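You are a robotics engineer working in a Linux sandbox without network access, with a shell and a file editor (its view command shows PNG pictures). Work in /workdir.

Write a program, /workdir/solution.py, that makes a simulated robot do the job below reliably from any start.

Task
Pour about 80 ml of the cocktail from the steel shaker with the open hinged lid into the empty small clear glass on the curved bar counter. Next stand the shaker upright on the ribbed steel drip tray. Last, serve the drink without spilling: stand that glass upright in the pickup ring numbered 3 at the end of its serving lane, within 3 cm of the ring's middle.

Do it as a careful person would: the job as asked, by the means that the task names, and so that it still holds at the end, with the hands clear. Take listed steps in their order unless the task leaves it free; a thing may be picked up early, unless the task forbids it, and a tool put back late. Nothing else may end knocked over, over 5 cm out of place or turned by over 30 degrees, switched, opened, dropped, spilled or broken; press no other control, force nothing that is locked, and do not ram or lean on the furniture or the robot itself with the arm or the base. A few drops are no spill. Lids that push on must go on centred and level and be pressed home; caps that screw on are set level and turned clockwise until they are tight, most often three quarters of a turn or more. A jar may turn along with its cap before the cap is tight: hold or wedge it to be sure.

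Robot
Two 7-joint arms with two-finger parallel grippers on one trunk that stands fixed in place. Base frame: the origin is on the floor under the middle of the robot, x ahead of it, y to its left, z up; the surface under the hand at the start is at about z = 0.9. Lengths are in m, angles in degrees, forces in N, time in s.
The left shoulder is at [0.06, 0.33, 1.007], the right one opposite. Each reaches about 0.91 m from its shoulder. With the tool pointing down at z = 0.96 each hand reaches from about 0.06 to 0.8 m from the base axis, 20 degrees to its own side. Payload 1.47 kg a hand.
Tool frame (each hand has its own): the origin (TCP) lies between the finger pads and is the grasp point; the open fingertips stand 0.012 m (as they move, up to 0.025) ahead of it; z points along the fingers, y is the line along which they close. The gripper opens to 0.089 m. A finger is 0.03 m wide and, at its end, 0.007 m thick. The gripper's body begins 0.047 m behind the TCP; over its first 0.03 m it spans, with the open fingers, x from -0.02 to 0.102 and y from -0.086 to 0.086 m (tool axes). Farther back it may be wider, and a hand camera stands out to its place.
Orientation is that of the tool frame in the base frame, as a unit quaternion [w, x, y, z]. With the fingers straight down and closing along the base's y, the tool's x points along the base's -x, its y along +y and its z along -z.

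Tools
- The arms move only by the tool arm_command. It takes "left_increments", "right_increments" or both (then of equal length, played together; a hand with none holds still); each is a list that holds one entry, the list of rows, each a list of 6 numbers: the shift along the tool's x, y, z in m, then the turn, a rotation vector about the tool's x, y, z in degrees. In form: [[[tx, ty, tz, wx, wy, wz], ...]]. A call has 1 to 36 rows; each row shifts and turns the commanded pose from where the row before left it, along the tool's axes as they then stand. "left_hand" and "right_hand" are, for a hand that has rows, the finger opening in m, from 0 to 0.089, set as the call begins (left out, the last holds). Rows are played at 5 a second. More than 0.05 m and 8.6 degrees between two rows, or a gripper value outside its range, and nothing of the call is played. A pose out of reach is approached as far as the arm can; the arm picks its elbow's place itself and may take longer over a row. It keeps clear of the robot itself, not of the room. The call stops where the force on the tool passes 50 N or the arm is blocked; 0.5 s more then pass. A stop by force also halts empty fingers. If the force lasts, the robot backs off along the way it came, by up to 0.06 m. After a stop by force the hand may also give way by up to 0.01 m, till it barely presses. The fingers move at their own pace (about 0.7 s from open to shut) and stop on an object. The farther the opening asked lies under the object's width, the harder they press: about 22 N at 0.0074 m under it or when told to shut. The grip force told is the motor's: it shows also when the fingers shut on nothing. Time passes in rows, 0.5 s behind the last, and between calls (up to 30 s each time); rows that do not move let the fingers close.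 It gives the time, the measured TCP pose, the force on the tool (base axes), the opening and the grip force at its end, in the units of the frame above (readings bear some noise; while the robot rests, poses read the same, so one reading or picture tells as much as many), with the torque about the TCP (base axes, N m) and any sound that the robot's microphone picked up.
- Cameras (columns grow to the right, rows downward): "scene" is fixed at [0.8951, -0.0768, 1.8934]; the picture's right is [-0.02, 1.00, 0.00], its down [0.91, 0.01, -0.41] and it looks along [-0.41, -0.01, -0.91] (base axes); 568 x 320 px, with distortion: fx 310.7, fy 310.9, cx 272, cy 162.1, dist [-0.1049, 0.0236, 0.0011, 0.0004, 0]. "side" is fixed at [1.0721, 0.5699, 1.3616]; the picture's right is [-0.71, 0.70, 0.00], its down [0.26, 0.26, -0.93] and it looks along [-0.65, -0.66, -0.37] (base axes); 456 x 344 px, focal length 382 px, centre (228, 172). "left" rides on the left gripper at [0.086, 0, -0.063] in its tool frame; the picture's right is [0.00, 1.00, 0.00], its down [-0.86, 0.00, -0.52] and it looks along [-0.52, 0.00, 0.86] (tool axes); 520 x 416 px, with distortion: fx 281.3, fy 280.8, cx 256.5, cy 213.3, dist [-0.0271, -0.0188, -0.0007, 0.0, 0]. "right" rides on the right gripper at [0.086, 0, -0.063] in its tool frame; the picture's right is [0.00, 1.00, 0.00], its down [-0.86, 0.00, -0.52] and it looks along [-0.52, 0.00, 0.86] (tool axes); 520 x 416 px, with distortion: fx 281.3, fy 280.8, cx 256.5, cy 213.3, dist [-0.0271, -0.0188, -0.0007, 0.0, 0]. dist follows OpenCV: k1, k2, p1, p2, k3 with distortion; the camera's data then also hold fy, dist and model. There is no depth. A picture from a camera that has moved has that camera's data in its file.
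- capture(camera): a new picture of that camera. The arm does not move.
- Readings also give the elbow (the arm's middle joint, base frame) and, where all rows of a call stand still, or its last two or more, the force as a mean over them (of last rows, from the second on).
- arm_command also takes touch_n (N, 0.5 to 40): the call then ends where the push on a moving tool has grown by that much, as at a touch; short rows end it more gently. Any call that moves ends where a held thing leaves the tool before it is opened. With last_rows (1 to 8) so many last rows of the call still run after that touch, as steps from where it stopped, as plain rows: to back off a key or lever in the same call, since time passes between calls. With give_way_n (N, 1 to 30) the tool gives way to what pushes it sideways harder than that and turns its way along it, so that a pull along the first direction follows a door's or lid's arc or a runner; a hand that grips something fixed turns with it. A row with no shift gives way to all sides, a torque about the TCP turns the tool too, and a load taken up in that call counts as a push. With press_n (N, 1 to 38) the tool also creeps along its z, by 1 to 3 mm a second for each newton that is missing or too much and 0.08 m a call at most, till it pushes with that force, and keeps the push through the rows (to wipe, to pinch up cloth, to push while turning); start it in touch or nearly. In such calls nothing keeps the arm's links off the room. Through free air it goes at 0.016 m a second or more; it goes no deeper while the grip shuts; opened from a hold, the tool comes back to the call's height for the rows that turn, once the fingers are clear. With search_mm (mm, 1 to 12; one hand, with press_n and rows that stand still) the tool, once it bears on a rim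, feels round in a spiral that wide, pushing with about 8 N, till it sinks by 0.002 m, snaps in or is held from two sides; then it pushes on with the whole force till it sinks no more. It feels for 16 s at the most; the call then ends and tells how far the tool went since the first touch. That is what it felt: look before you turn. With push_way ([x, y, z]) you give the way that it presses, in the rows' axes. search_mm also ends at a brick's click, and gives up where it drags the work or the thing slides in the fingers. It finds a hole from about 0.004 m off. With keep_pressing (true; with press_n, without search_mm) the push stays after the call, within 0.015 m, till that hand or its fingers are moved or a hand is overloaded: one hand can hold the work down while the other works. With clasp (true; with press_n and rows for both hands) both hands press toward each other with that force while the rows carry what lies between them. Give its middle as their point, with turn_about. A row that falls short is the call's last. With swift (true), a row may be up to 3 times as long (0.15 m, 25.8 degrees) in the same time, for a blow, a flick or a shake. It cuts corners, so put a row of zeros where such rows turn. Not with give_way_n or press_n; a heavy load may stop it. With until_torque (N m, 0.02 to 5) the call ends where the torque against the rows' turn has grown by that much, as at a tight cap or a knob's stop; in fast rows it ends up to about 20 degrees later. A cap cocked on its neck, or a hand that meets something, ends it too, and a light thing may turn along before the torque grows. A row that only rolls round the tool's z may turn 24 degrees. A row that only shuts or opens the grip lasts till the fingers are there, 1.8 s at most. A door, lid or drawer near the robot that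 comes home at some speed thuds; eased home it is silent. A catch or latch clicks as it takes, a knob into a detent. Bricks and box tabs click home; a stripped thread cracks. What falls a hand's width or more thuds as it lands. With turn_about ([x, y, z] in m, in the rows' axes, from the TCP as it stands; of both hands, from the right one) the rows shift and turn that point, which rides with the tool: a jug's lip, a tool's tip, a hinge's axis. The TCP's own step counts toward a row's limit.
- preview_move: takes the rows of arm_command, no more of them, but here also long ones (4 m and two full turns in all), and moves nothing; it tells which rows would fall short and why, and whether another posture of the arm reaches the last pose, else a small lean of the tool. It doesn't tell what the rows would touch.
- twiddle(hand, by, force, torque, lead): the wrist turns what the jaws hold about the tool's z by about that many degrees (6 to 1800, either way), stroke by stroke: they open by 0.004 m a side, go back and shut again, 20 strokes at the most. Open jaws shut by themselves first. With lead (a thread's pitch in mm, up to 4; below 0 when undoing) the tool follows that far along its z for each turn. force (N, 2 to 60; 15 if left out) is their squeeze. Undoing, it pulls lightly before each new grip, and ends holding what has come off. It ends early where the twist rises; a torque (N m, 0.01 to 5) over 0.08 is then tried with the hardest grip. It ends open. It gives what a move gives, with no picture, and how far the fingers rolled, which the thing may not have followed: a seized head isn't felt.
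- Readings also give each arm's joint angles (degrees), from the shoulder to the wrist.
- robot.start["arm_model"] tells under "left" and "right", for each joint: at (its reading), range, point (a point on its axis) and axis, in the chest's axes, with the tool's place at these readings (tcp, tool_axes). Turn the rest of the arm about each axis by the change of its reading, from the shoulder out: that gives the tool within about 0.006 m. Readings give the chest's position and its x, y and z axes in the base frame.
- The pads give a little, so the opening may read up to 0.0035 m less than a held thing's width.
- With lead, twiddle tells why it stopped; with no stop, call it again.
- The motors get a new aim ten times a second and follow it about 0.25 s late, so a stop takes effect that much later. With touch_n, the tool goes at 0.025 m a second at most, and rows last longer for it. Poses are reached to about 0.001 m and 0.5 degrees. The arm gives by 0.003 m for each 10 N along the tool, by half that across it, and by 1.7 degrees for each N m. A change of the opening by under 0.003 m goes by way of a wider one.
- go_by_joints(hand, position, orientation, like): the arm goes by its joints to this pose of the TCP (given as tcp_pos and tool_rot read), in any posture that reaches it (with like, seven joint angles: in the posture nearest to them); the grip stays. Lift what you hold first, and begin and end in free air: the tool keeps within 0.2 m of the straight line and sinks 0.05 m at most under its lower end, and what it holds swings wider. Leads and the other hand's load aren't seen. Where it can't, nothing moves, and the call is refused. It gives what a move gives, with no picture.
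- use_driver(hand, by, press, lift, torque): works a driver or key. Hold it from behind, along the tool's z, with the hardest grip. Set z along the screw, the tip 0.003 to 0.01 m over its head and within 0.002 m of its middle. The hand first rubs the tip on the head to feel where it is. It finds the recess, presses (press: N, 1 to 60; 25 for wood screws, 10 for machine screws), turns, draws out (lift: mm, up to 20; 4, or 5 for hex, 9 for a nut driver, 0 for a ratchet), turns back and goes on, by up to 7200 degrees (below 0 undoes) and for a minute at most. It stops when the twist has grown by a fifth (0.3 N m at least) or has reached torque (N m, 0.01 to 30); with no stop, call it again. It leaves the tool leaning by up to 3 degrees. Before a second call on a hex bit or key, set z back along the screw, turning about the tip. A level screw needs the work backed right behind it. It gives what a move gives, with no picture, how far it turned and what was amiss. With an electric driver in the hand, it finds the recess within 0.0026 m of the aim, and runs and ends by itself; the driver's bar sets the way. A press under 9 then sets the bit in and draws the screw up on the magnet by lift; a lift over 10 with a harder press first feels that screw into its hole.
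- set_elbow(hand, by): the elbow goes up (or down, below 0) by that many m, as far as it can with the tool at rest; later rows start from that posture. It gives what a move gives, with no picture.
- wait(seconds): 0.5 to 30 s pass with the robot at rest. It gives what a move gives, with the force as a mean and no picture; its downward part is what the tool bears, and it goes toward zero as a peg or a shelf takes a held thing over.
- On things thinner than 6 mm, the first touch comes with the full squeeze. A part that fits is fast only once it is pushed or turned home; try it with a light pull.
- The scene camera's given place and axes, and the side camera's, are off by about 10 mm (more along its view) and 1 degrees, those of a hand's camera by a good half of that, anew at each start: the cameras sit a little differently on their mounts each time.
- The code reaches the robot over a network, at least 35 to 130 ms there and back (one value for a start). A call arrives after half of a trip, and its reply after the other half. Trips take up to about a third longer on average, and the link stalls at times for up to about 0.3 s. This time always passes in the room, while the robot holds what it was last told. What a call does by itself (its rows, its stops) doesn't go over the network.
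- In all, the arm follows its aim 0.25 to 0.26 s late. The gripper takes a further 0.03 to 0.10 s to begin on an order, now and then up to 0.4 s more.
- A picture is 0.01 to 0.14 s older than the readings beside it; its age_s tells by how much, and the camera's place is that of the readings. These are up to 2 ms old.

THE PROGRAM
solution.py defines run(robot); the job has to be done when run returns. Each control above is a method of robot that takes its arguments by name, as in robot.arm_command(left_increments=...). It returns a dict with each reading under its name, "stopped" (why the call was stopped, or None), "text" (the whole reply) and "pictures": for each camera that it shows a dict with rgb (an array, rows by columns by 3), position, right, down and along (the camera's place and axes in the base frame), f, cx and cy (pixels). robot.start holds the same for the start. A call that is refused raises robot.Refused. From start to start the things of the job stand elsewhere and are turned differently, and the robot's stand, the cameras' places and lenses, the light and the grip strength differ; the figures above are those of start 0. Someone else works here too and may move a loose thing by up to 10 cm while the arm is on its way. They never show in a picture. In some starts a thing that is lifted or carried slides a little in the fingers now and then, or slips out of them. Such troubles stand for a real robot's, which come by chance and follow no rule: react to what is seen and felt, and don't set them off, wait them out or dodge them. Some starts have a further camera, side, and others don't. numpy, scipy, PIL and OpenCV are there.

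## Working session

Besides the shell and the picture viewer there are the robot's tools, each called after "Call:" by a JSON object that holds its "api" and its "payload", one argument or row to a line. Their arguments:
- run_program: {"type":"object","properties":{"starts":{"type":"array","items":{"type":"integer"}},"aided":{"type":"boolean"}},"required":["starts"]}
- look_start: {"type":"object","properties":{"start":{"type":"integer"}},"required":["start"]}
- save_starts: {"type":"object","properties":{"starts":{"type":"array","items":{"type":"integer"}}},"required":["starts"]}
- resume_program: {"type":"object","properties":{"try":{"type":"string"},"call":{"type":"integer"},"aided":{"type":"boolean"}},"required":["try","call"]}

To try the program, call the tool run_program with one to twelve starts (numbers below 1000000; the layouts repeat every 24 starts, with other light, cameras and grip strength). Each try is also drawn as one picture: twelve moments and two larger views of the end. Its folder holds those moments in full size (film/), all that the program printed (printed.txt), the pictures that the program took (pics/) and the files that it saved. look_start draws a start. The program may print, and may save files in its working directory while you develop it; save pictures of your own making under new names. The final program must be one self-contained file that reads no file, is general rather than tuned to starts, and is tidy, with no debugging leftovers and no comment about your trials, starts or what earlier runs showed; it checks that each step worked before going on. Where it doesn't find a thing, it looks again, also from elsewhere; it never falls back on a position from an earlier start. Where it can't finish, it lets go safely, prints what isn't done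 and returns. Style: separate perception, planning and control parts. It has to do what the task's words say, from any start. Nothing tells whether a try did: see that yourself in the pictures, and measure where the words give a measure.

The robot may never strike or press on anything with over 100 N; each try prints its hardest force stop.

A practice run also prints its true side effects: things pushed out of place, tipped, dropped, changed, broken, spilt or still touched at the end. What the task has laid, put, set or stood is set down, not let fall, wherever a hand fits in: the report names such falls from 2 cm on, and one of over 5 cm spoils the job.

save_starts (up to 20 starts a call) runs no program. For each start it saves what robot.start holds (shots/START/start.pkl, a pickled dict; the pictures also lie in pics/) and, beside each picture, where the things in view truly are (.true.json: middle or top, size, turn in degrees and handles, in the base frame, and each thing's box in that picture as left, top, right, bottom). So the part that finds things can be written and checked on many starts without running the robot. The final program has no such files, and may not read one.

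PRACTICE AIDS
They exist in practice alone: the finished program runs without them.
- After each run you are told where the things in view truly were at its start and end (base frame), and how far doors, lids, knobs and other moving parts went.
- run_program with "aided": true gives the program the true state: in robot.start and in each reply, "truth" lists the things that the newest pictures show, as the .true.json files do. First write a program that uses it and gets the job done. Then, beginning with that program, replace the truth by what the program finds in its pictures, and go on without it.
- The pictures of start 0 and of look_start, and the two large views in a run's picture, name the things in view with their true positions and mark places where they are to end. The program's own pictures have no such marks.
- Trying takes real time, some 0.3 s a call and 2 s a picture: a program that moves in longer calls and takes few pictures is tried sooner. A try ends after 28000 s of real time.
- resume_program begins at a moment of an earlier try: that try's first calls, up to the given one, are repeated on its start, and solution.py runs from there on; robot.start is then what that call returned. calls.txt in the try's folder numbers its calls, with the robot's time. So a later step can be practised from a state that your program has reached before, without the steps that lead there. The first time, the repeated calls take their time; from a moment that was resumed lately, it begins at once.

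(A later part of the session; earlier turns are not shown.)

```bash
cd /workdir && cat src/d_plan.py
```

```text
# ======================================================================================
# Planning: candidate ways are played through on the arm model, and the roomiest is taken
# ======================================================================================

LEAST_MARGIN = 0.006            # a way with less room than this is not taken
ENOUGH_MARGIN = 0.014
GOOD_MARGIN = 0.02
AMPLE_MARGIN = 0.03
TALLEST_Z = 1.165               # the top of the shaker's open lid
STANDOFF = 0.08                 # the open hand comes down this far before a thing
HOVER_Z = 1.23
CARRY_HEIGHT = 0.022
LIFTED_Z = COUNTER_Z + TRAY_HEIGHT / 2 + CARRY_HEIGHT
MOST_TILT = 88.0
# The pouring lip, by tilt: how far it stays short of the glass's middle, and its height.
LIP_TILTS = (0.0, 15.0, 30.0, 45.0, 60.0, 75.0, MOST_TILT)
LIP_SHORT = (0.100, 0.082, 0.062, 0.038, 0.019, 0.013, 0.013)
LIP_HEIGHT = (0.197, 0.190, 0.178, 0.159, 0.135, 0.112, 0.105)


@dataclass(frozen=True)
class Route:
    """A way for one arm: its first and last posture, its legs by name, its least margin."""
    arm: Arm
    first: np.ndarray
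    last: np.ndarray
    grip: np.ndarray = None         # the held thing's pose in the tool frame
    margin: float = 1.0
    cost: float = 0.0
    legs: dict = field(default_factory=dict)
    pour: "Pour" = None

    @property
    def merit(self):
        return min(self.margin, AMPLE_MARGIN) - self.cost


@dataclass(frozen=True)
class Pour:
    """Tipping the shaker sideways over a glass, about its lip."""
    glass: np.ndarray
    toward: float                   # azimuth to which it tips
    turn: float                     # azimuth of its hinge while it is upright

    def shaker_pose(self, tilt):
        ahead = heading(self.toward)
        tipping = Rotation.from_rotvec(np.cross(UP, ahead) * np.radians(tilt)).as_matrix()
        lip = (self.glass[:3, 3] - ahead * np.interp(tilt, LIP_TILTS, LIP_SHORT)
               + UP * np.interp(tilt, LIP_TILTS, LIP_HEIGHT))
        foot = lip - tipping @ (ahead * SHAKER.rim_radius + UP * SHAKER.height)
        return make_pose(foot, tipping @ about_z(np.radians(self.turn)))


def gap_to_cylinder(points, pose, radius, low, high):
    local = (points - pose[:3, 3]) @ pose[:3, :3]
    out = np.hypot(local[..., 0], local[..., 1]) - radius
    over = np.maximum(local[..., 2] - high, low - local[..., 2])
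    return np.hypot(np.maximum(out, 0), np.maximum(over, 0)) + np.minimum(np.maximum(out, over), 0)


def gap_to_lid(points, shaker):
    lid = shaker @ LID
    gap = gap_to_cylinder(points, lid, LID_RADIUS, -0.003, 0.003)
    for knob in transform(lid, [(-0.049, 0, 0), (0.05, 0, 0)]):
        gap = np.minimum(gap, np.linalg.norm(points - knob, axis=-1) - 0.012)
    return gap


def body_balls(arm, q, vessel=None, grip=None):
    """Centres and radii of the balls of an arm and what it holds."""
    centres, radii = arm.balls(q), BALL_RADII
    if vessel is not None:
        load = vessel.balls
        centres = np.concatenate([centres, transform(arm.pose(q) @ grip, load[:, :3])], -2)
        radii = np.r_[radii, load[:, 3]]
    return centres, radii


def room_margin(arm, q, room, load=None, grip=None, near=None):
    """The least free room at each posture. near is a vessel that the jaws or the load may come to."""
    centres, radii = body_balls(arm, q, load, grip)
    own = len(BALL_RADII)
    links, hand = centres[..., :own, :], centres[..., own - HAND_BALLS:, :]
    gaps = [links[..., 2] - COUNTER_Z - radii[:own],
            np.maximum(links[..., 2] - room.unseen_z, 0.3 - links[..., 0]) - radii[:own],
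            np.hypot(centres[..., 0], centres[..., 1]) - 0.05 - radii,
            np.hypot(*np.moveaxis(hand[..., :2] - arm.shoulder[:2], -1, 0)) - 0.08 - radii[own - HAND_BALLS:],
            0.002 * np.degrees(np.minimum(q - JOINT_LOW, JOINT_HIGH - q))]
    if room.tray is not None:
        gaps.append(gap_to_cylinder(links, room.tray, 0.12, -TRAY_HEIGHT, 0.0) - radii[:own])
    for vessel in (SHAKER, GLASS):
        pose = getattr(room, vessel.name)
        if pose is not None:
            gap = gap_to_cylinder(centres, pose, vessel.rim_radius, 0.0, vessel.height) - radii
            gaps.append(gap[..., :own if load else own - JAW_BALLS] + 0.008 if vessel is near else gap)
    if room.shaker is not None:
        gaps.append(gap_to_lid(centres, room.shaker) - radii + 0.006 * (near is SHAKER))
    if room.other_arm is not None:
        theirs = room.other_arm[:, :3]
        square = (centres ** 2).sum(-1)[..., None] - 2 * centres @ theirs.T + (theirs ** 2).sum(-1)
        gaps.append((np.sqrt(np.maximum(square, 0)) - room.other_arm[:, 3]).min(-1) - radii - 0.025)
    return np.min([gap.min(-1) for gap in gaps], 0)


def postures_along(arm, first, keys):
    """The postures and misses of an arm that follows key poses (n, keys, 4, 4) from the postures."""
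    keys = np.concatenate([arm.pose(first)[:, None], keys], 1)
    poses = []
    for a, b in zip(keys.swapaxes(0, 1)[:-1], keys.swapaxes(0, 1)[1:]):
        steps = max(1, int(np.ceil(span(a, b, 0.025, 6.0).max())))
        poses.append(blend(a[:, None], b[:, None], np.tile(np.arange(1, steps + 1) / steps, (len(a), 1))))
    return arm.follow(first, np.concatenate(poses, 1))


def play_through(arm, first, keys, room, **load):
    """The last postures and the least margins along key poses; wild swings and misses count as tight."""
    q, miss = postures_along(arm, first, keys)
    jump = np.degrees(np.abs(np.diff(np.concatenate([first[:, None], q], 1), axis=1)).max(2))
    margin = np.minimum(room_margin(arm, q, room, **load), np.minimum(0.003 * (25 - jump), 0.06 - 10 * miss))
    return q[:, -1], margin.min(1)


def extend(name, options, room, load=None, near=None):
    """Lengthen routes of one arm by a leg each. options are (route, key poses); the fit ones remain."""
    if not options:
        return []
    routes = [route for route, _ in options]
    grip = np.array([route.grip for route in routes])[:, None] if load else None
    last, margin = play_through(routes[0].arm, np.array([route.last for route in routes]),
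                                np.array([keys for _, keys in options]), room, load=load, grip=grip, near=near)
    return [replace(route, last=q, margin=min(route.margin, m), legs={**route.legs, name: keys})
            for (route, keys), q, m in zip(options, last, margin) if m > LEAST_MARGIN]


def best(routes, count):
    """The best routes, without those that end much like a better one."""
    kept = []
    for route in sorted(routes, key=lambda r: -r.merit):
        if all(np.abs(route.last - k.last).max() > 0.2 or np.abs(route.grip - k.grip).max() > 0.2 for k in kept):
            kept.append(route)
            if len(kept) == count:
                break
    return kept


def yaw_of(tool):
    return azimuth_of(np.cross(UP, tool[:3, 1]))


def standoff(vessel, pose, yaw):
    """How far before a vessel the open hand comes down or goes up: farther where the lid leans its way."""
    return STANDOFF + 0.06 * max(-pose[:3, 0] @ heading(yaw), 0.0) * (vessel is SHAKER)


def way_out(tool, vessel, pose):
    """Key poses from a grasp back and up to free air."""
    back = shifted(tool, -standoff(vessel, pose, yaw_of(tool)) * heading(yaw_of(tool)))
    return [back, shifted(back, UP * (HOVER_Z - back[2, 3]))]


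def within_reach(arm, place):
    return 0.25 < distance(place, arm.shoulder) < 0.91


def plan_pick(arm, vessel, room, shunned, count=16):
    """Routes that begin in free air, in a posture of their own choice, and end at a grasp."""
    pose = getattr(room, vessel.name)
    if not within_reach(arm, pose[:3, 3]):
        return []
    outward, options = azimuth_of(pose[:3, 3] - arm.shoulder), []
    for aside in np.r_[-90:-30:10, -30:31:6, 40:91:10]:
        tool = vessel.grasp_pose(pose, outward + aside)
        out = way_out(tool, vessel, pose)
        if any(span(out[1], hover, 0.02, 11.0) < 1 for hover in shunned):
            continue
        for q in arm.postures(tool, np.arange(-105, 106, 15)):
            cost = 2e-5 * abs(aside) + 4e-5 * np.degrees(abs(q[2]) + 0.5 * abs(q[4]))
            if room_margin(arm, q, room, near=vessel) > LEAST_MARGIN:
                options.append((Route(arm, q, q, np.linalg.inv(tool) @ pose, cost=cost), out))
    backward = extend("out", options, room, near=vessel)
    return best([replace(r, first=r.last, last=r.first, legs={}) for r in backward], count)


def plan_pick_from(arm, q, vessel, room):
    """Routes to a grasp from above the thing. A swing round it on the way down changes the posture."""
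    pose, yaw, options = getattr(room, vessel.name), yaw_of(arm.pose(q)), []
    for aside, swing in product((-12, -6, 0, 6, 12), (-30, -15, 0, 15, 30)):
        tool = vessel.grasp_pose(pose, yaw + aside)
        above = way_out(vessel.grasp_pose(pose, yaw + aside + swing), vessel, pose)[1]
        route = Route(arm, q, q, np.linalg.inv(tool) @ pose, cost=1e-4 * (abs(aside) + abs(swing)))
        options.append((route, [above, way_out(tool, vessel, pose)[0], tool]))
    return best(extend("in", options, room, near=vessel), 12)


def carry_options(route, goal):
    """Ways to bring a held thing low over the counter to a tool pose: straight, or round a bend."""
    start = route.arm.pose(route.last)
    foot = (start @ route.grip)[2, 3]
    lifted = shifted(start, UP * max(LIFTED_Z - foot, 0.0))
    middle = blend(lifted, goal, np.array(0.5))
    across = heading(azimuth_of(goal[:3, 3] - start[:3, 3]) + 90.0)
    options = [(replace(route, cost=route.cost + 0.02 * abs(bend)), [lifted, shifted(middle, across * bend), goal, goal])
               for bend in (0.0, -0.1, 0.1, -0.2, 0.2)]
    high = [shifted(pose, UP * 0.085) for pose in (lifted, goal)]
    return options + [(replace(route, cost=route.cost + 0.012), [lifted, *high, goal])]


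def turned_for(route, place, aside):
    """The held thing's turn at a place when the hand points that far aside of straight out."""
    tool = route.arm.pose(route.last)
    yaw = azimuth_of(np.asarray(place[:2]) - route.arm.shoulder[:2]) + aside
    return yaw, azimuth_of((tool @ route.grip)[:3, 0]) + yaw - yaw_of(tool)


def asides_at(arm, place):
    reach = distance(place, arm.shoulder)
    return np.linspace(-1, 1, 5) * np.interp(reach, [0.4, 0.6, 0.8, 0.9], [75, 50, 32, 12])


def reachable(arm, tool):
    return len(arm.postures(tool, np.arange(-150, 151, 30))) > 0


def plan_place(routes, vessel, goals, room, count=4):
    """Go on from holding a thing to standing it at one of the goals (x, y, z) and leaving it."""
    options, room = [], room.without(vessel)
    for route in routes:
        for rank, goal in enumerate(goals):
            if not within_reach(route.arm, goal):
                continue
            for aside in asides_at(route.arm, goal):
                turn = turned_for(route, goal, aside)[1]
                tool = standing(goal, turn, goal[2] + CARRY_HEIGHT) @ np.linalg.inv(route.grip)
                if reachable(route.arm, tool):
                    cost = route.cost + 2e-5 * abs(aside) + 0.004 * min(rank, 1)
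                    options += carry_options(replace(route, cost=cost), tool)
    carried = best(extend("carry", options, room, load=vessel), 40)
    lowered = extend("lower", [(r, [shifted(r.legs["carry"][-1], -UP * CARRY_HEIGHT)]) for r in carried],
                     room, load=vessel)
    leaving = [(r, way_out(r.legs["lower"][0], vessel, r.legs["lower"][0] @ r.grip)) for r in lowered]
    return best(extend("leave", leaving, room), count)


def plan_pour(routes, room, count=6):
    """Go on from holding the shaker to pouring, over a side away from the lid, and back upright."""
    options, room, place = [], room.without(SHAKER), room.glass[:3, 3]
    for route in routes:
        for aside in asides_at(route.arm, place):
            yaw, turn = turned_for(route, place, aside)
            for side in (-90.0, 90.0):
                from_hinge = abs(wrapped(yaw + side - turn))
                pour = Pour(room.glass, yaw + side, turn)
                ends = [pour.shaker_pose(tilt) @ np.linalg.inv(route.grip) for tilt in (0.0, MOST_TILT)]
                if from_hinge > 80.0 and all(reachable(route.arm, tool) for tool in ends):
                    options += carry_options(replace(route, pour=pour, cost=route.cost + 2e-5 * abs(aside)), ends[0])
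    ready = best(extend("bring", options, room, load=SHAKER), 60)
    there_and_back = LIP_TILTS[1:] + LIP_TILTS[-2::-1]
    tipping = [(r, [r.pour.shaker_pose(tilt) @ np.linalg.inv(r.grip) for tilt in there_and_back]) for r in ready]
    return best(extend("tip", tipping, room, load=SHAKER, near=GLASS), count)


def ball_list(arm, q, vessel=None, grip=None):
    """Balls (x, y, z, radius) of an arm and its load, over all the given postures."""
    centres, radii = body_balls(arm, q, vessel, grip)
    return np.concatenate([centres, np.broadcast_to(radii[:, None], centres.shape[:-1] + (1,))], -1).reshape(-1, 4)


PLAIN_BOWS = np.radians([(swing, lift, 0, fold, 0, wrist, 0) for lift, fold, swing, wrist
                         in product((0, -14, -30), (0, 25, -20), (0, 25, -25), (0, -30, 30))])


def random_bows(seed):
    return np.radians(np.random.default_rng(seed).normal(0.0, 28.0, (400, 7)))


def plan_transit(arm, q, goal, room, bows):
    """Postures, a short way apart, that lead an empty hand to the goal by one of the bows; None if none is free."""
    share = np.linspace(0, 1, 61)[:, None]
    ways = q + (goal - q) * share + bows[:, None] * np.sin(np.pi * share)
    margins = room_margin(arm, ways, room)
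    wanted = np.minimum(margins[:, :1] + 0.3 * share.T, 0.05)
    shortfall = np.maximum(wanted - margins, 0.0)
    choice = int(np.argmin(shortfall.max(1) + shortfall.mean(1) + 0.006 * np.abs(bows).sum(1)))
    if margins[choice].min() < min(LEAST_MARGIN, margins[choice, 0] - 0.003):
        return None
    way, poses = ways[choice], arm.pose(ways[choice])
    strides = np.maximum(np.abs(np.diff(way, axis=0)).max(1) / np.radians(32), span(poses[:-1], poses[1:], 0.3, 40.0))
    length = np.r_[0.0, np.cumsum(strides)]
    marks = np.linspace(0, length[-1], int(np.ceil(length[-1])) + 1)[1:]
    return np.array([np.interp(marks, length, angles) for angles in way.T]).T


def easy_posture(arm, tool):
    options = arm.postures(tool, range(-60, 61, 15))
    options = options[room_margin(arm, options, Room()) > GOOD_MARGIN] if len(options) else options
    return min(options, key=lambda q: np.abs(q[[0, 2, 4, 6]]).sum(), default=None)


def parked(arm):
    return easy_posture(arm, make_pose([0.42, 0.62 * arm.side, 1.3], tool_axes(25.0 * arm.side, 35.0)))


def view_pose(target, yaw, down, reach):
    """The tool pose at which the hand's camera looks at the target from that far."""
    axes = tool_axes(yaw, down + 6.0 - CAMERA_TILT)
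    eye = target - reach * (heading(yaw) * np.cos(np.radians(down)) - UP * np.sin(np.radians(down)))
    return make_pose(eye - axes @ CAMERA_PLACE, axes)


def hidden_share(eye, points, balls):
    """The share of the points that the balls hide from the eye."""
    rays, offsets = points - eye, balls[:, :3] - eye
    along = np.clip(rays @ offsets.T / (rays ** 2).sum(1)[:, None], 0.0, 1.0)
    gaps = np.linalg.norm(along[..., None] * rays[:, None] - offsets, axis=-1) - balls[:, 3]
    return float((gaps.min(1) < 0).mean())


def plan_looks(arm, q, points, room, screens):
    """Postures at different places, best first, from which a hand sees the points past each set of balls."""
    target, options, eyes = points.mean(0), [], []
    outward = azimuth_of(target - arm.shoulder)
    for aside, down, reach in product(range(-90, 91, 22), (35, 48, 61), (0.26, 0.34, 0.44, 0.56)):
        tool = view_pose(target, outward + aside, down, reach)
        eye = transform(tool, [CAMERA_PLACE])[0]
        if tool[2, 3] > 1.06:
            cost = 0.5 * sum(hidden_share(eye, points, balls) for balls in screens) + reach + 0.004 * abs(down - 48)
            for posture in arm.postures(tool, (-80, -50, -15, 15, 50, 80)):
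                effort = np.abs(posture - q).max() + 0.5 * np.abs(posture[[2, 4]]).sum()
                options.append((cost + 0.05 * effort, posture, eye))
    for _, posture, eye in sorted(options, key=lambda option: option[0]):
        if all(np.linalg.norm(eye - e) > 0.1 for e in eyes) and room_margin(arm, posture, room) > AMPLE_MARGIN:
            eyes.append(eye)
            yield posture


def tray_goals(tray):
    """Where the shaker may stand on the tray, the middle first."""
    offsets = [(0, 0), (0.025, 0.015), (0.025, -0.015), (-0.025, 0.015), (-0.025, -0.015)]
    return transform(tray, [(x, y, 0.0) for x, y in offsets])


def is_free(spot, room, vessel, elbow_room=0.0):
    """Whether a vessel may stand there for a while: off the tray, and clear of the other vessel."""
    neighbour = getattr(room, fellow(vessel).name)
    return (room.tray_overlap(spot) < -0.036 - elbow_room
            and distance(spot, neighbour[:3, 3]) > 0.09 + 1.6 * elbow_room)


def free_spots(room, rings, vessel, near):
    spots = at_height(grid(np.arange(0.56, 0.81, 0.06), np.arange(-0.24, 0.37, 0.06)), COUNTER_Z)
    return sorted((spot for spot in spots
                   if is_free(spot, room, vessel, 0.044) and all(distance(spot, ring) > 0.09 for ring in rings)),
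                  key=lambda spot: distance(spot, near))


@dataclass(frozen=True)
class Step:
    """Pick a vessel up, pour from it if so told, and stand it at one of the goals."""
    vessel: Vessel
    route: Route
    goals: np.ndarray
    pours: bool = False

    @property
    def to_tray(self):
        return self.goals[0][2] > COUNTER_Z + TRAY_HEIGHT / 2

    def outcome(self, room):
        return room.having(self.vessel, self.route.legs["lower"][0] @ self.route.grip)


def continue_step(routes, vessel, goals, room, pours):
    """Go on from a grasp to the end of the step."""
    if pours:
        routes = plan_pour(routes, room)
    found = plan_place(routes, vessel, goals[:1], room)
    if len(goals) > 1 and not (found and found[0].margin > GOOD_MARGIN):
        found = plan_place(routes, vessel, goals, room)
    return found


class Planner:
    """Chooses arms and steps. Where one step can't do it, a vessel is first stood elsewhere."""

    def __init__(self, rings, ring):
        self.rings, self.ring, self.picks, self.shunned = rings, ring, {}, []

    def shun(self, step):
        """Don't try this way to the vessel again."""
        self.shunned.append(step.route.arm.pose(step.route.first))
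        self.picks.clear()

    def step(self, room, vessel, goals, pours=False):
        routes = []
        for arm in ARMS.values():
            if within_reach(arm, goals[0]) and (not pours or within_reach(arm, room.glass[:3, 3])):
                key = (arm.name, vessel.name, room.shaker.tobytes(), room.glass.tobytes())
                if key not in self.picks:
                    self.picks[key] = plan_pick(arm, vessel, room, self.shunned)
                routes += continue_step(self.picks[key], vessel, goals, room, pours)
        return [Step(vessel, max(routes, key=lambda r: r.merit), goals, pours)] if routes else []

    def with_detour(self, room, direct, detours):
        """The direct steps if they are roomy, else the best of a few with a detour before them."""
        def chains():
            yield direct(room)
            for vessel, near in detours:
                for spot in free_spots(room, self.rings, vessel, near)[:10]:
                    first = self.step(room, vessel, spot[None])
                    rest = first and direct(first[0].outcome(room))
                    yield rest and first + rest

        def margin(chain):
            return min(step.route.margin for step in chain) - 0.004 * len(chain)

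        found = []
        for chain in filter(None, chains()):
            found.append(chain)
            if min(step.route.margin for step in chain) > ENOUGH_MARGIN or len(found) == 4:
                break
        return max(found, key=margin, default=[])

    def serve_at_once(self, room):
        return self.step(room, GLASS, self.ring[None])

    def pour_at_once(self, room):
        if distance(room.glass[:3, 3], self.ring) < 0.06:
            return []
        pour = self.step(room, SHAKER, tray_goals(room.tray), pours=True)
        serve = pour and self.serve_at_once(pour[0].outcome(room))
        return serve and pour + serve

    def pouring(self, room):
        return self.with_detour(room, self.pour_at_once, [(GLASS, (0.68, 0.04)), (SHAKER, (0.62, 0.25))])

    def stowing(self, room):
        return self.with_detour(room, lambda room: self.step(room, SHAKER, tray_goals(room.tray)),
                                [(SHAKER, (0.62, 0.0))])

    def serving(self, room):
        return self.with_detour(room, self.serve_at_once, [(GLASS, (0.68, 0.04))])
```

```bash
cd /workdir && cat src/e_ctl.py; cat dev_aided.py dev_rec.py build.py
```

```text
# ======================================================================================
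# Control
# ======================================================================================

# Paces: the most shift and turn in a row.
STEADY = (0.025, 5.0)
GENTLE = (0.012, 2.5)
NOD_ML = 3.5                    # what a nod of the tilted shaker brings out by itself
MOST_ROWS = 36
STILL_ROW = [0.0] * 6


def paced(poses, pace):
    """Cut a path into calls. Each is a stack of poses, one a row, that starts and ends softly."""
    length = np.r_[0.0, np.cumsum(span(poses[:-1], poses[1:], *pace))]
    calls = max(1, int(np.ceil(length[-1] / (MOST_ROWS - 5))))
    part = length[-1] / calls
    rows = np.arange(1, int(np.ceil(part)) + 5)
    progress = np.cumsum(np.minimum(4, np.minimum(rows, rows[::-1])))
    for call in range(calls):
        at = part * (call + progress / progress[-1])
        k = np.clip(np.searchsorted(length, at) - 1, 0, len(poses) - 2)
        yield blend(poses[k], poses[k + 1], (at - length[k]) / np.maximum(length[k + 1] - length[k], 1e-9))


def increments(start, poses):
    before = np.concatenate([start[None], poses[:-1]])
    shifts = np.einsum("nji,nj->ni", before[:, :3, :3], poses[:, :3, 3] - before[:, :3, 3])
    return np.hstack([shifts, np.degrees(turn_between(before, poses))]).tolist()


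class Link:
    """Calls to the robot, and its latest readings."""

    def __init__(self, robot):
        self.robot, self.readings = robot, robot.start

    def call(self, name, **arguments):
        try:
            reply = getattr(self.robot, name)(**arguments)
        except self.robot.Refused as refusal:
            raise NoWay(f"{name} was refused: {refusal}") from refusal
        if "left_tcp_pos" in reply:
            self.readings = reply
        return reply


class Hand:
    """Moves one arm, and knows what it holds."""

    def __init__(self, link, arm):
        self.link, self.arm, self.name = link, arm, arm.name
        self.load = self.grip = None

    def reading(self, key):
        return self.link.readings[f"{self.name}_{key}"]

    @property
    def posture(self):
        return np.radians(self.reading("joint angles"))

    @property
    def pose(self):
        rotation = Rotation.from_quat(np.roll(self.reading("tool_rot"), -1))
        return make_pose(self.reading("tcp_pos"), rotation.as_matrix())

    @property
    def balls(self):
        return ball_list(self.arm, self.posture, self.load, self.grip)

    @property
    def holds(self):
        return self.load is not None and abs(self.reading("grip_width") - self.load.grip_width) < 0.012

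    def play(self, rows, **options):
        return self.link.call("arm_command", **{f"{self.name}_increments": [rows]}, **options)["stopped"]

    def move(self, keys, pace, start=None, **options):
        """Go through key poses. With start, go by their steps from that pose, not from the measured one."""
        aim = self.pose if start is None else start
        for poses in paced(np.array([aim, *keys]), pace):
            self.check(self.play(increments(aim, poses), **options), poses[-1])
            aim = poses[-1]

    def check(self, stopped, aim):
        if self.load is not None and not self.holds:
            raise Setback(f"the {self.load.name} slipped from the {self.name} hand")
        if stopped or span(self.pose, aim, 0.012, 4.0) > 1:
            raise Setback(f"the {self.name} hand did not arrive: {stopped or 'it fell short'}")

    def set_fingers(self, width):
        self.play([STILL_ROW] * 5, **{f"{self.name}_hand": width})

    def grasp(self, vessel, grip):
        self.set_fingers(0.0)
        self.load, self.grip = vessel, grip
        if not self.holds:
            raise Setback(f"the {self.name} hand did not get the {vessel.name}")

    def let_go(self):
        self.load = self.grip = None
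        self.set_fingers(OPEN_WIDTH)

    def lower_to_touch(self, gap):
        """Lower the load over a gap and a little more, slowly at the end; tells whether it touched."""
        steps = np.r_[np.full(int(np.clip((gap - 0.005) / 0.004, 0, 20)), 0.004), np.full(14, 0.0015)]
        start = self.pose
        poses = np.array([shifted(start, -UP * depth) for depth in np.cumsum(steps)])
        return bool(self.play(increments(start, poses), touch_n=2.5))

    def weigh(self, seconds):
        """The mean weight of the load, in ml of drink."""
        calls = int(np.ceil(seconds / 30))
        forces = [self.link.call("wait", seconds=seconds / calls)[f"{self.name}_mean force"] for _ in range(calls)]
        self.check(None, self.pose)
        return -np.mean(forces, 0)[2] / NEWTON_PER_ML

    def go_through(self, postures):
        """Go by the joints, until the arm takes quite another posture; tells whether the robot went along."""
        for q in postures:
            pose = self.arm.pose(q)
            orientation = np.roll(Rotation.from_matrix(pose[:3, :3]).as_quat(), 1)
            try:
                reply = self.link.call("go_by_joints", hand=self.name, position=pose[:3, 3].tolist(),
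                                       orientation=orientation.tolist(), like=np.degrees(q).tolist())
            except NoWay:
                return False
            self.check(reply["stopped"], pose)
            if np.abs(self.posture - q).max() > np.radians(28):
                break
        return True


class PourGauge:
    """A Kalman filter for what has left the shaker, from its tilts, its weights and the level in the glass (in ml)."""

    def __init__(self, weight, seconds, poured):
        self.state = np.array([poured, weight + poured, 0.0])   # poured, the first weight, how far off the level reads
        self.spread = np.diag([0.0, self.weight_noise(seconds), 3.5 ** 2])
        self.capacity, self.running = weight - EMPTY_SHAKER_ML, False

    @staticmethod
    def weight_noise(seconds):
        return (0.5 / NEWTON_PER_ML) ** 2 / (10 * seconds)

    @property
    def poured(self):
        return self.state[0]

    def tilt_for(self, portion):
        """The tilt at which a further portion runs out. It is less sure until the drink has begun to run."""
        self.spread[0, 0] += (2.5 + 0.2 * portion if self.running else 12.0) ** 2
        self.state[0] += portion
        self.capacity -= portion - NOD_ML * self.running
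        return float(np.interp(-self.capacity, -np.array(CAPACITY_ML), CAPACITY_TILTS))

    def note(self, reads, reading, noise):
        gain = self.spread @ reads / (reads @ self.spread @ reads + noise)
        self.state += gain * (reading - reads @ self.state)
        self.spread -= np.outer(gain, reads @ self.spread)

    def note_weight(self, weight, seconds):
        self.note(np.array([-1.0, 1.0, 0.0]), weight, self.weight_noise(seconds))
        self.running = self.poured > 15.0

    def note_level(self, amount):
        self.note(np.array([1.0, 0.0, 1.0]), amount, 1.5 ** 2)


class Pourer:
    """Tips the held shaker over the glass, a portion at a time."""

    def __init__(self, hand, pour, gauge):
        self.hand, self.pour, self.gauge, self.tilt = hand, pour, gauge, 0.0

    @property
    def finished(self):
        return self.gauge.poured > DRINK_ML - 3.5 or self.tilt >= MOST_TILT - 2.5

    def tool_at(self, tilt):
        return self.pour.shaker_pose(tilt) @ np.linalg.inv(self.hand.grip)

    def tip_to(self, tilt):
        start = self.tool_at(self.tilt) if self.tilt else None
        tilts, self.tilt = np.linspace(self.tilt, tilt, int(abs(tilt - self.tilt) / 3) + 2), tilt
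        self.hand.move([self.tool_at(t) for t in tilts], GENTLE, start)

    def nod_to(self, tilt):
        """Dip a little past the tilt and come back to it, so that even a small portion gets running."""
        start, poses = self.tool_at(self.tilt), np.array([self.tool_at(tilt + dip) for dip in (1.0, 2.5, 1.0, 0.0)])
        self.tilt = tilt
        self.hand.check(self.hand.play(increments(start, poses)), poses[-1])

    def add_portion(self):
        """Pour about half of what is missing, let it run out, and weigh the shaker."""
        tilt = min(self.gauge.tilt_for(max(0.52 * (DRINK_ML - self.gauge.poured), 5.0)), MOST_TILT - 2.5)
        if tilt - self.tilt > 2.0:
            self.tip_to(tilt - 1.0)
        self.nod_to(tilt)
        self.hand.weigh(6.0)
        self.gauge.note_weight(self.hand.weigh(15.0), 15.0)
class Sight:
    offsets={}
    def true(s,v):
        if v is TRAY:
            t=TRUTH['steel drip tray'];return standing(t.get('top',t.get('centre')),t['yaw']+90,.911)
        t=TRUTH['steel shaker' if v is SHAKER else 'small glass'];return standing(t['centre'],t['yaw']+90,t['foot_top_z'][0])
    def survey(s,shots,ml):
        r=np.array(TRUTH['third pickup spot']['top']);s.ring=standing(r);s.rings=[standing(r+np.array([0,.3*k,0])) for k in(-1,0,1,2)]
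        return Room(s.true(SHAKER),s.true(GLASS),s.true(TRAY),ml)
    def find(s,v,shot,room): return s.true(v),1
    def shows_place(s,*a): return True
    def level(s,*a): return None
    def held(s,v,shot,grip,ml): return grip
import pickle,time,traceback
np.set_printoptions(precision=3,suppress=True,linewidth=200)
TRUTH={}
class Rec:
    def __init__(s,robot):
        s._r=robot;s.start=robot.start;s.Refused=robot.Refused;s.log=[];s.last=robot.start;s.seen={};s.note('start',{},robot.start)
    def note(s,name,a,r):
        t=r.get('truth',[]);t=t['things'] if isinstance(t,dict) else t
        for x in t:
            if x['name']=='steel drip tray' and 'centre' in x and any(y['name']==x['name'] and 'top' in y for y in t): continue
            TRUTH[x['name']]=x
        if 'left_tcp_pos' in r: s.last=r
        f=traceback.extract_stack(limit=8)
        tag='>'.join(x.name for x in f if x.name not in('note','call','f','play','<genexpr>','run','do','achieve','_run','perform','view'))
        s.log.append(dict(name=name,args=a,reply={k:v for k,v in r.items() if k not in('text','arm_model')},tag=tag,state={k:v for k,v in s.last.items() if k not in('pictures','text','truth','arm_model')},truth=dict(TRUTH),job=JOBSTATE()))
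        if name=='go_by_joints':
            e=np.array(r[a['hand']+'_joint angles'])-a['like']
            if np.abs(e).max()>14: print('JOINTS off',len(s.log)-1,np.round(a['like']),e.round())
        if r.get('stopped') and 'lower_to' not in tag: print('STOP',len(s.log)-1,tag,r['stopped'])
    def __getattr__(s,name):
        def f(**a):
            r=getattr(s._r,name)(**a);s.note(name,a,r);return r
        return f
_JOB=[]
def JOBSTATE():
    if not _JOB: return None
    j=_JOB[0];return dict(shaker=j.room.shaker,glass=j.room.glass,tray=j.room.tray,ring=j.planner and j.planner.ring,loads={n:(h.load and h.load.name,h.grip) for n,h in j.hands.items()})
_init=Job.__init__
def _i(s,r): _init(s,r);_JOB[:]=[s]
Job.__init__=_i
_perform=Job.perform
def _p(s,step):
    print('t=%.0f call %d step'%(s.link.readings['time_s'],len(s.link.robot.log)),step.vessel.name,step.route.arm.name,'pours' if step.pours else '',step.goals[0],'m %.3f'%step.route.margin);return _perform(s,step)
Job.perform=_p
_note=PourGauge.note_weight
def _n(s,w,t):
    a=s.poured;_note(s,w,t);print('  gauge w0 %.0f: expected %.0f, weighed %.0f -> %.0f'%(s.state[1],a,s.state[1]-w,s.poured))
PourGauge.note_weight=_n
_notel=PourGauge.note_level
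def _l(s,a):
    _notel(s,a);print('  level %.1f -> %.1f (bias %.1f)'%(a,s.poured,s.state[2]))
PourGauge.note_level=_l
_bel=believed
SCORES=[]
def believed(f,least):
    t=traceback.extract_stack(limit=2)[0].name;r=_bel(f,least)
    if _JOB: SCORES.append((len(_JOB[0].link.robot.log)-1,t,float(f[1]),least,f[0]))
    if r is None or t=='survey': print('  score' if r is not None else '  LOW',_JOB and len(_JOB[0].link.robot.log)-1,t,'%.2f'%f[1])
    return r
_find=Sight.find
def _f(s,v,shot,room):
    P,sc=_find(s,v,shot,room);i=len(_JOB[0].link.robot.log)-1;SCORES.append((i,v.name,float(sc),0,P));d=distance(P[:3,3],getattr(room,v.name)[:3,3])
    if sc<.1 or d>.012: print('  find',i,v.name,'score %.2f shift %.0f'%(sc,d*1000))
    return P,sc
Sight.find=_f
_run=run
def run(robot):
    TRUTH.clear();_JOB.clear();r=Rec(robot);t=time.time();c=time.process_time()
    try: _run(r)
    except Exception: traceback.print_exc(file=__import__('sys').stdout)
    print('sim %.0f s, real %.0f s, cpu %.0f s, %d calls'%(r.last['time_s'],time.time()-t,time.process_time()-c,len(r.log)))
    pickle.dump(r.log,open('log.pkl','wb'));pickle.dump(SCORES,open('scores.pkl','wb'));z=_JOB[0].sight;pickle.dump((z.offsets,z.rings,z.ring),open('sight.pkl','wb'))
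import glob,sys
parts=sorted(glob.glob('/workdir/src/*.py'))+['/workdir/dev_%s.py'%a for a in sys.argv[1:]]
open('/workdir/solution.py','w').write(''.join(open(p).read() for p in parts).rstrip()+'\n')
```

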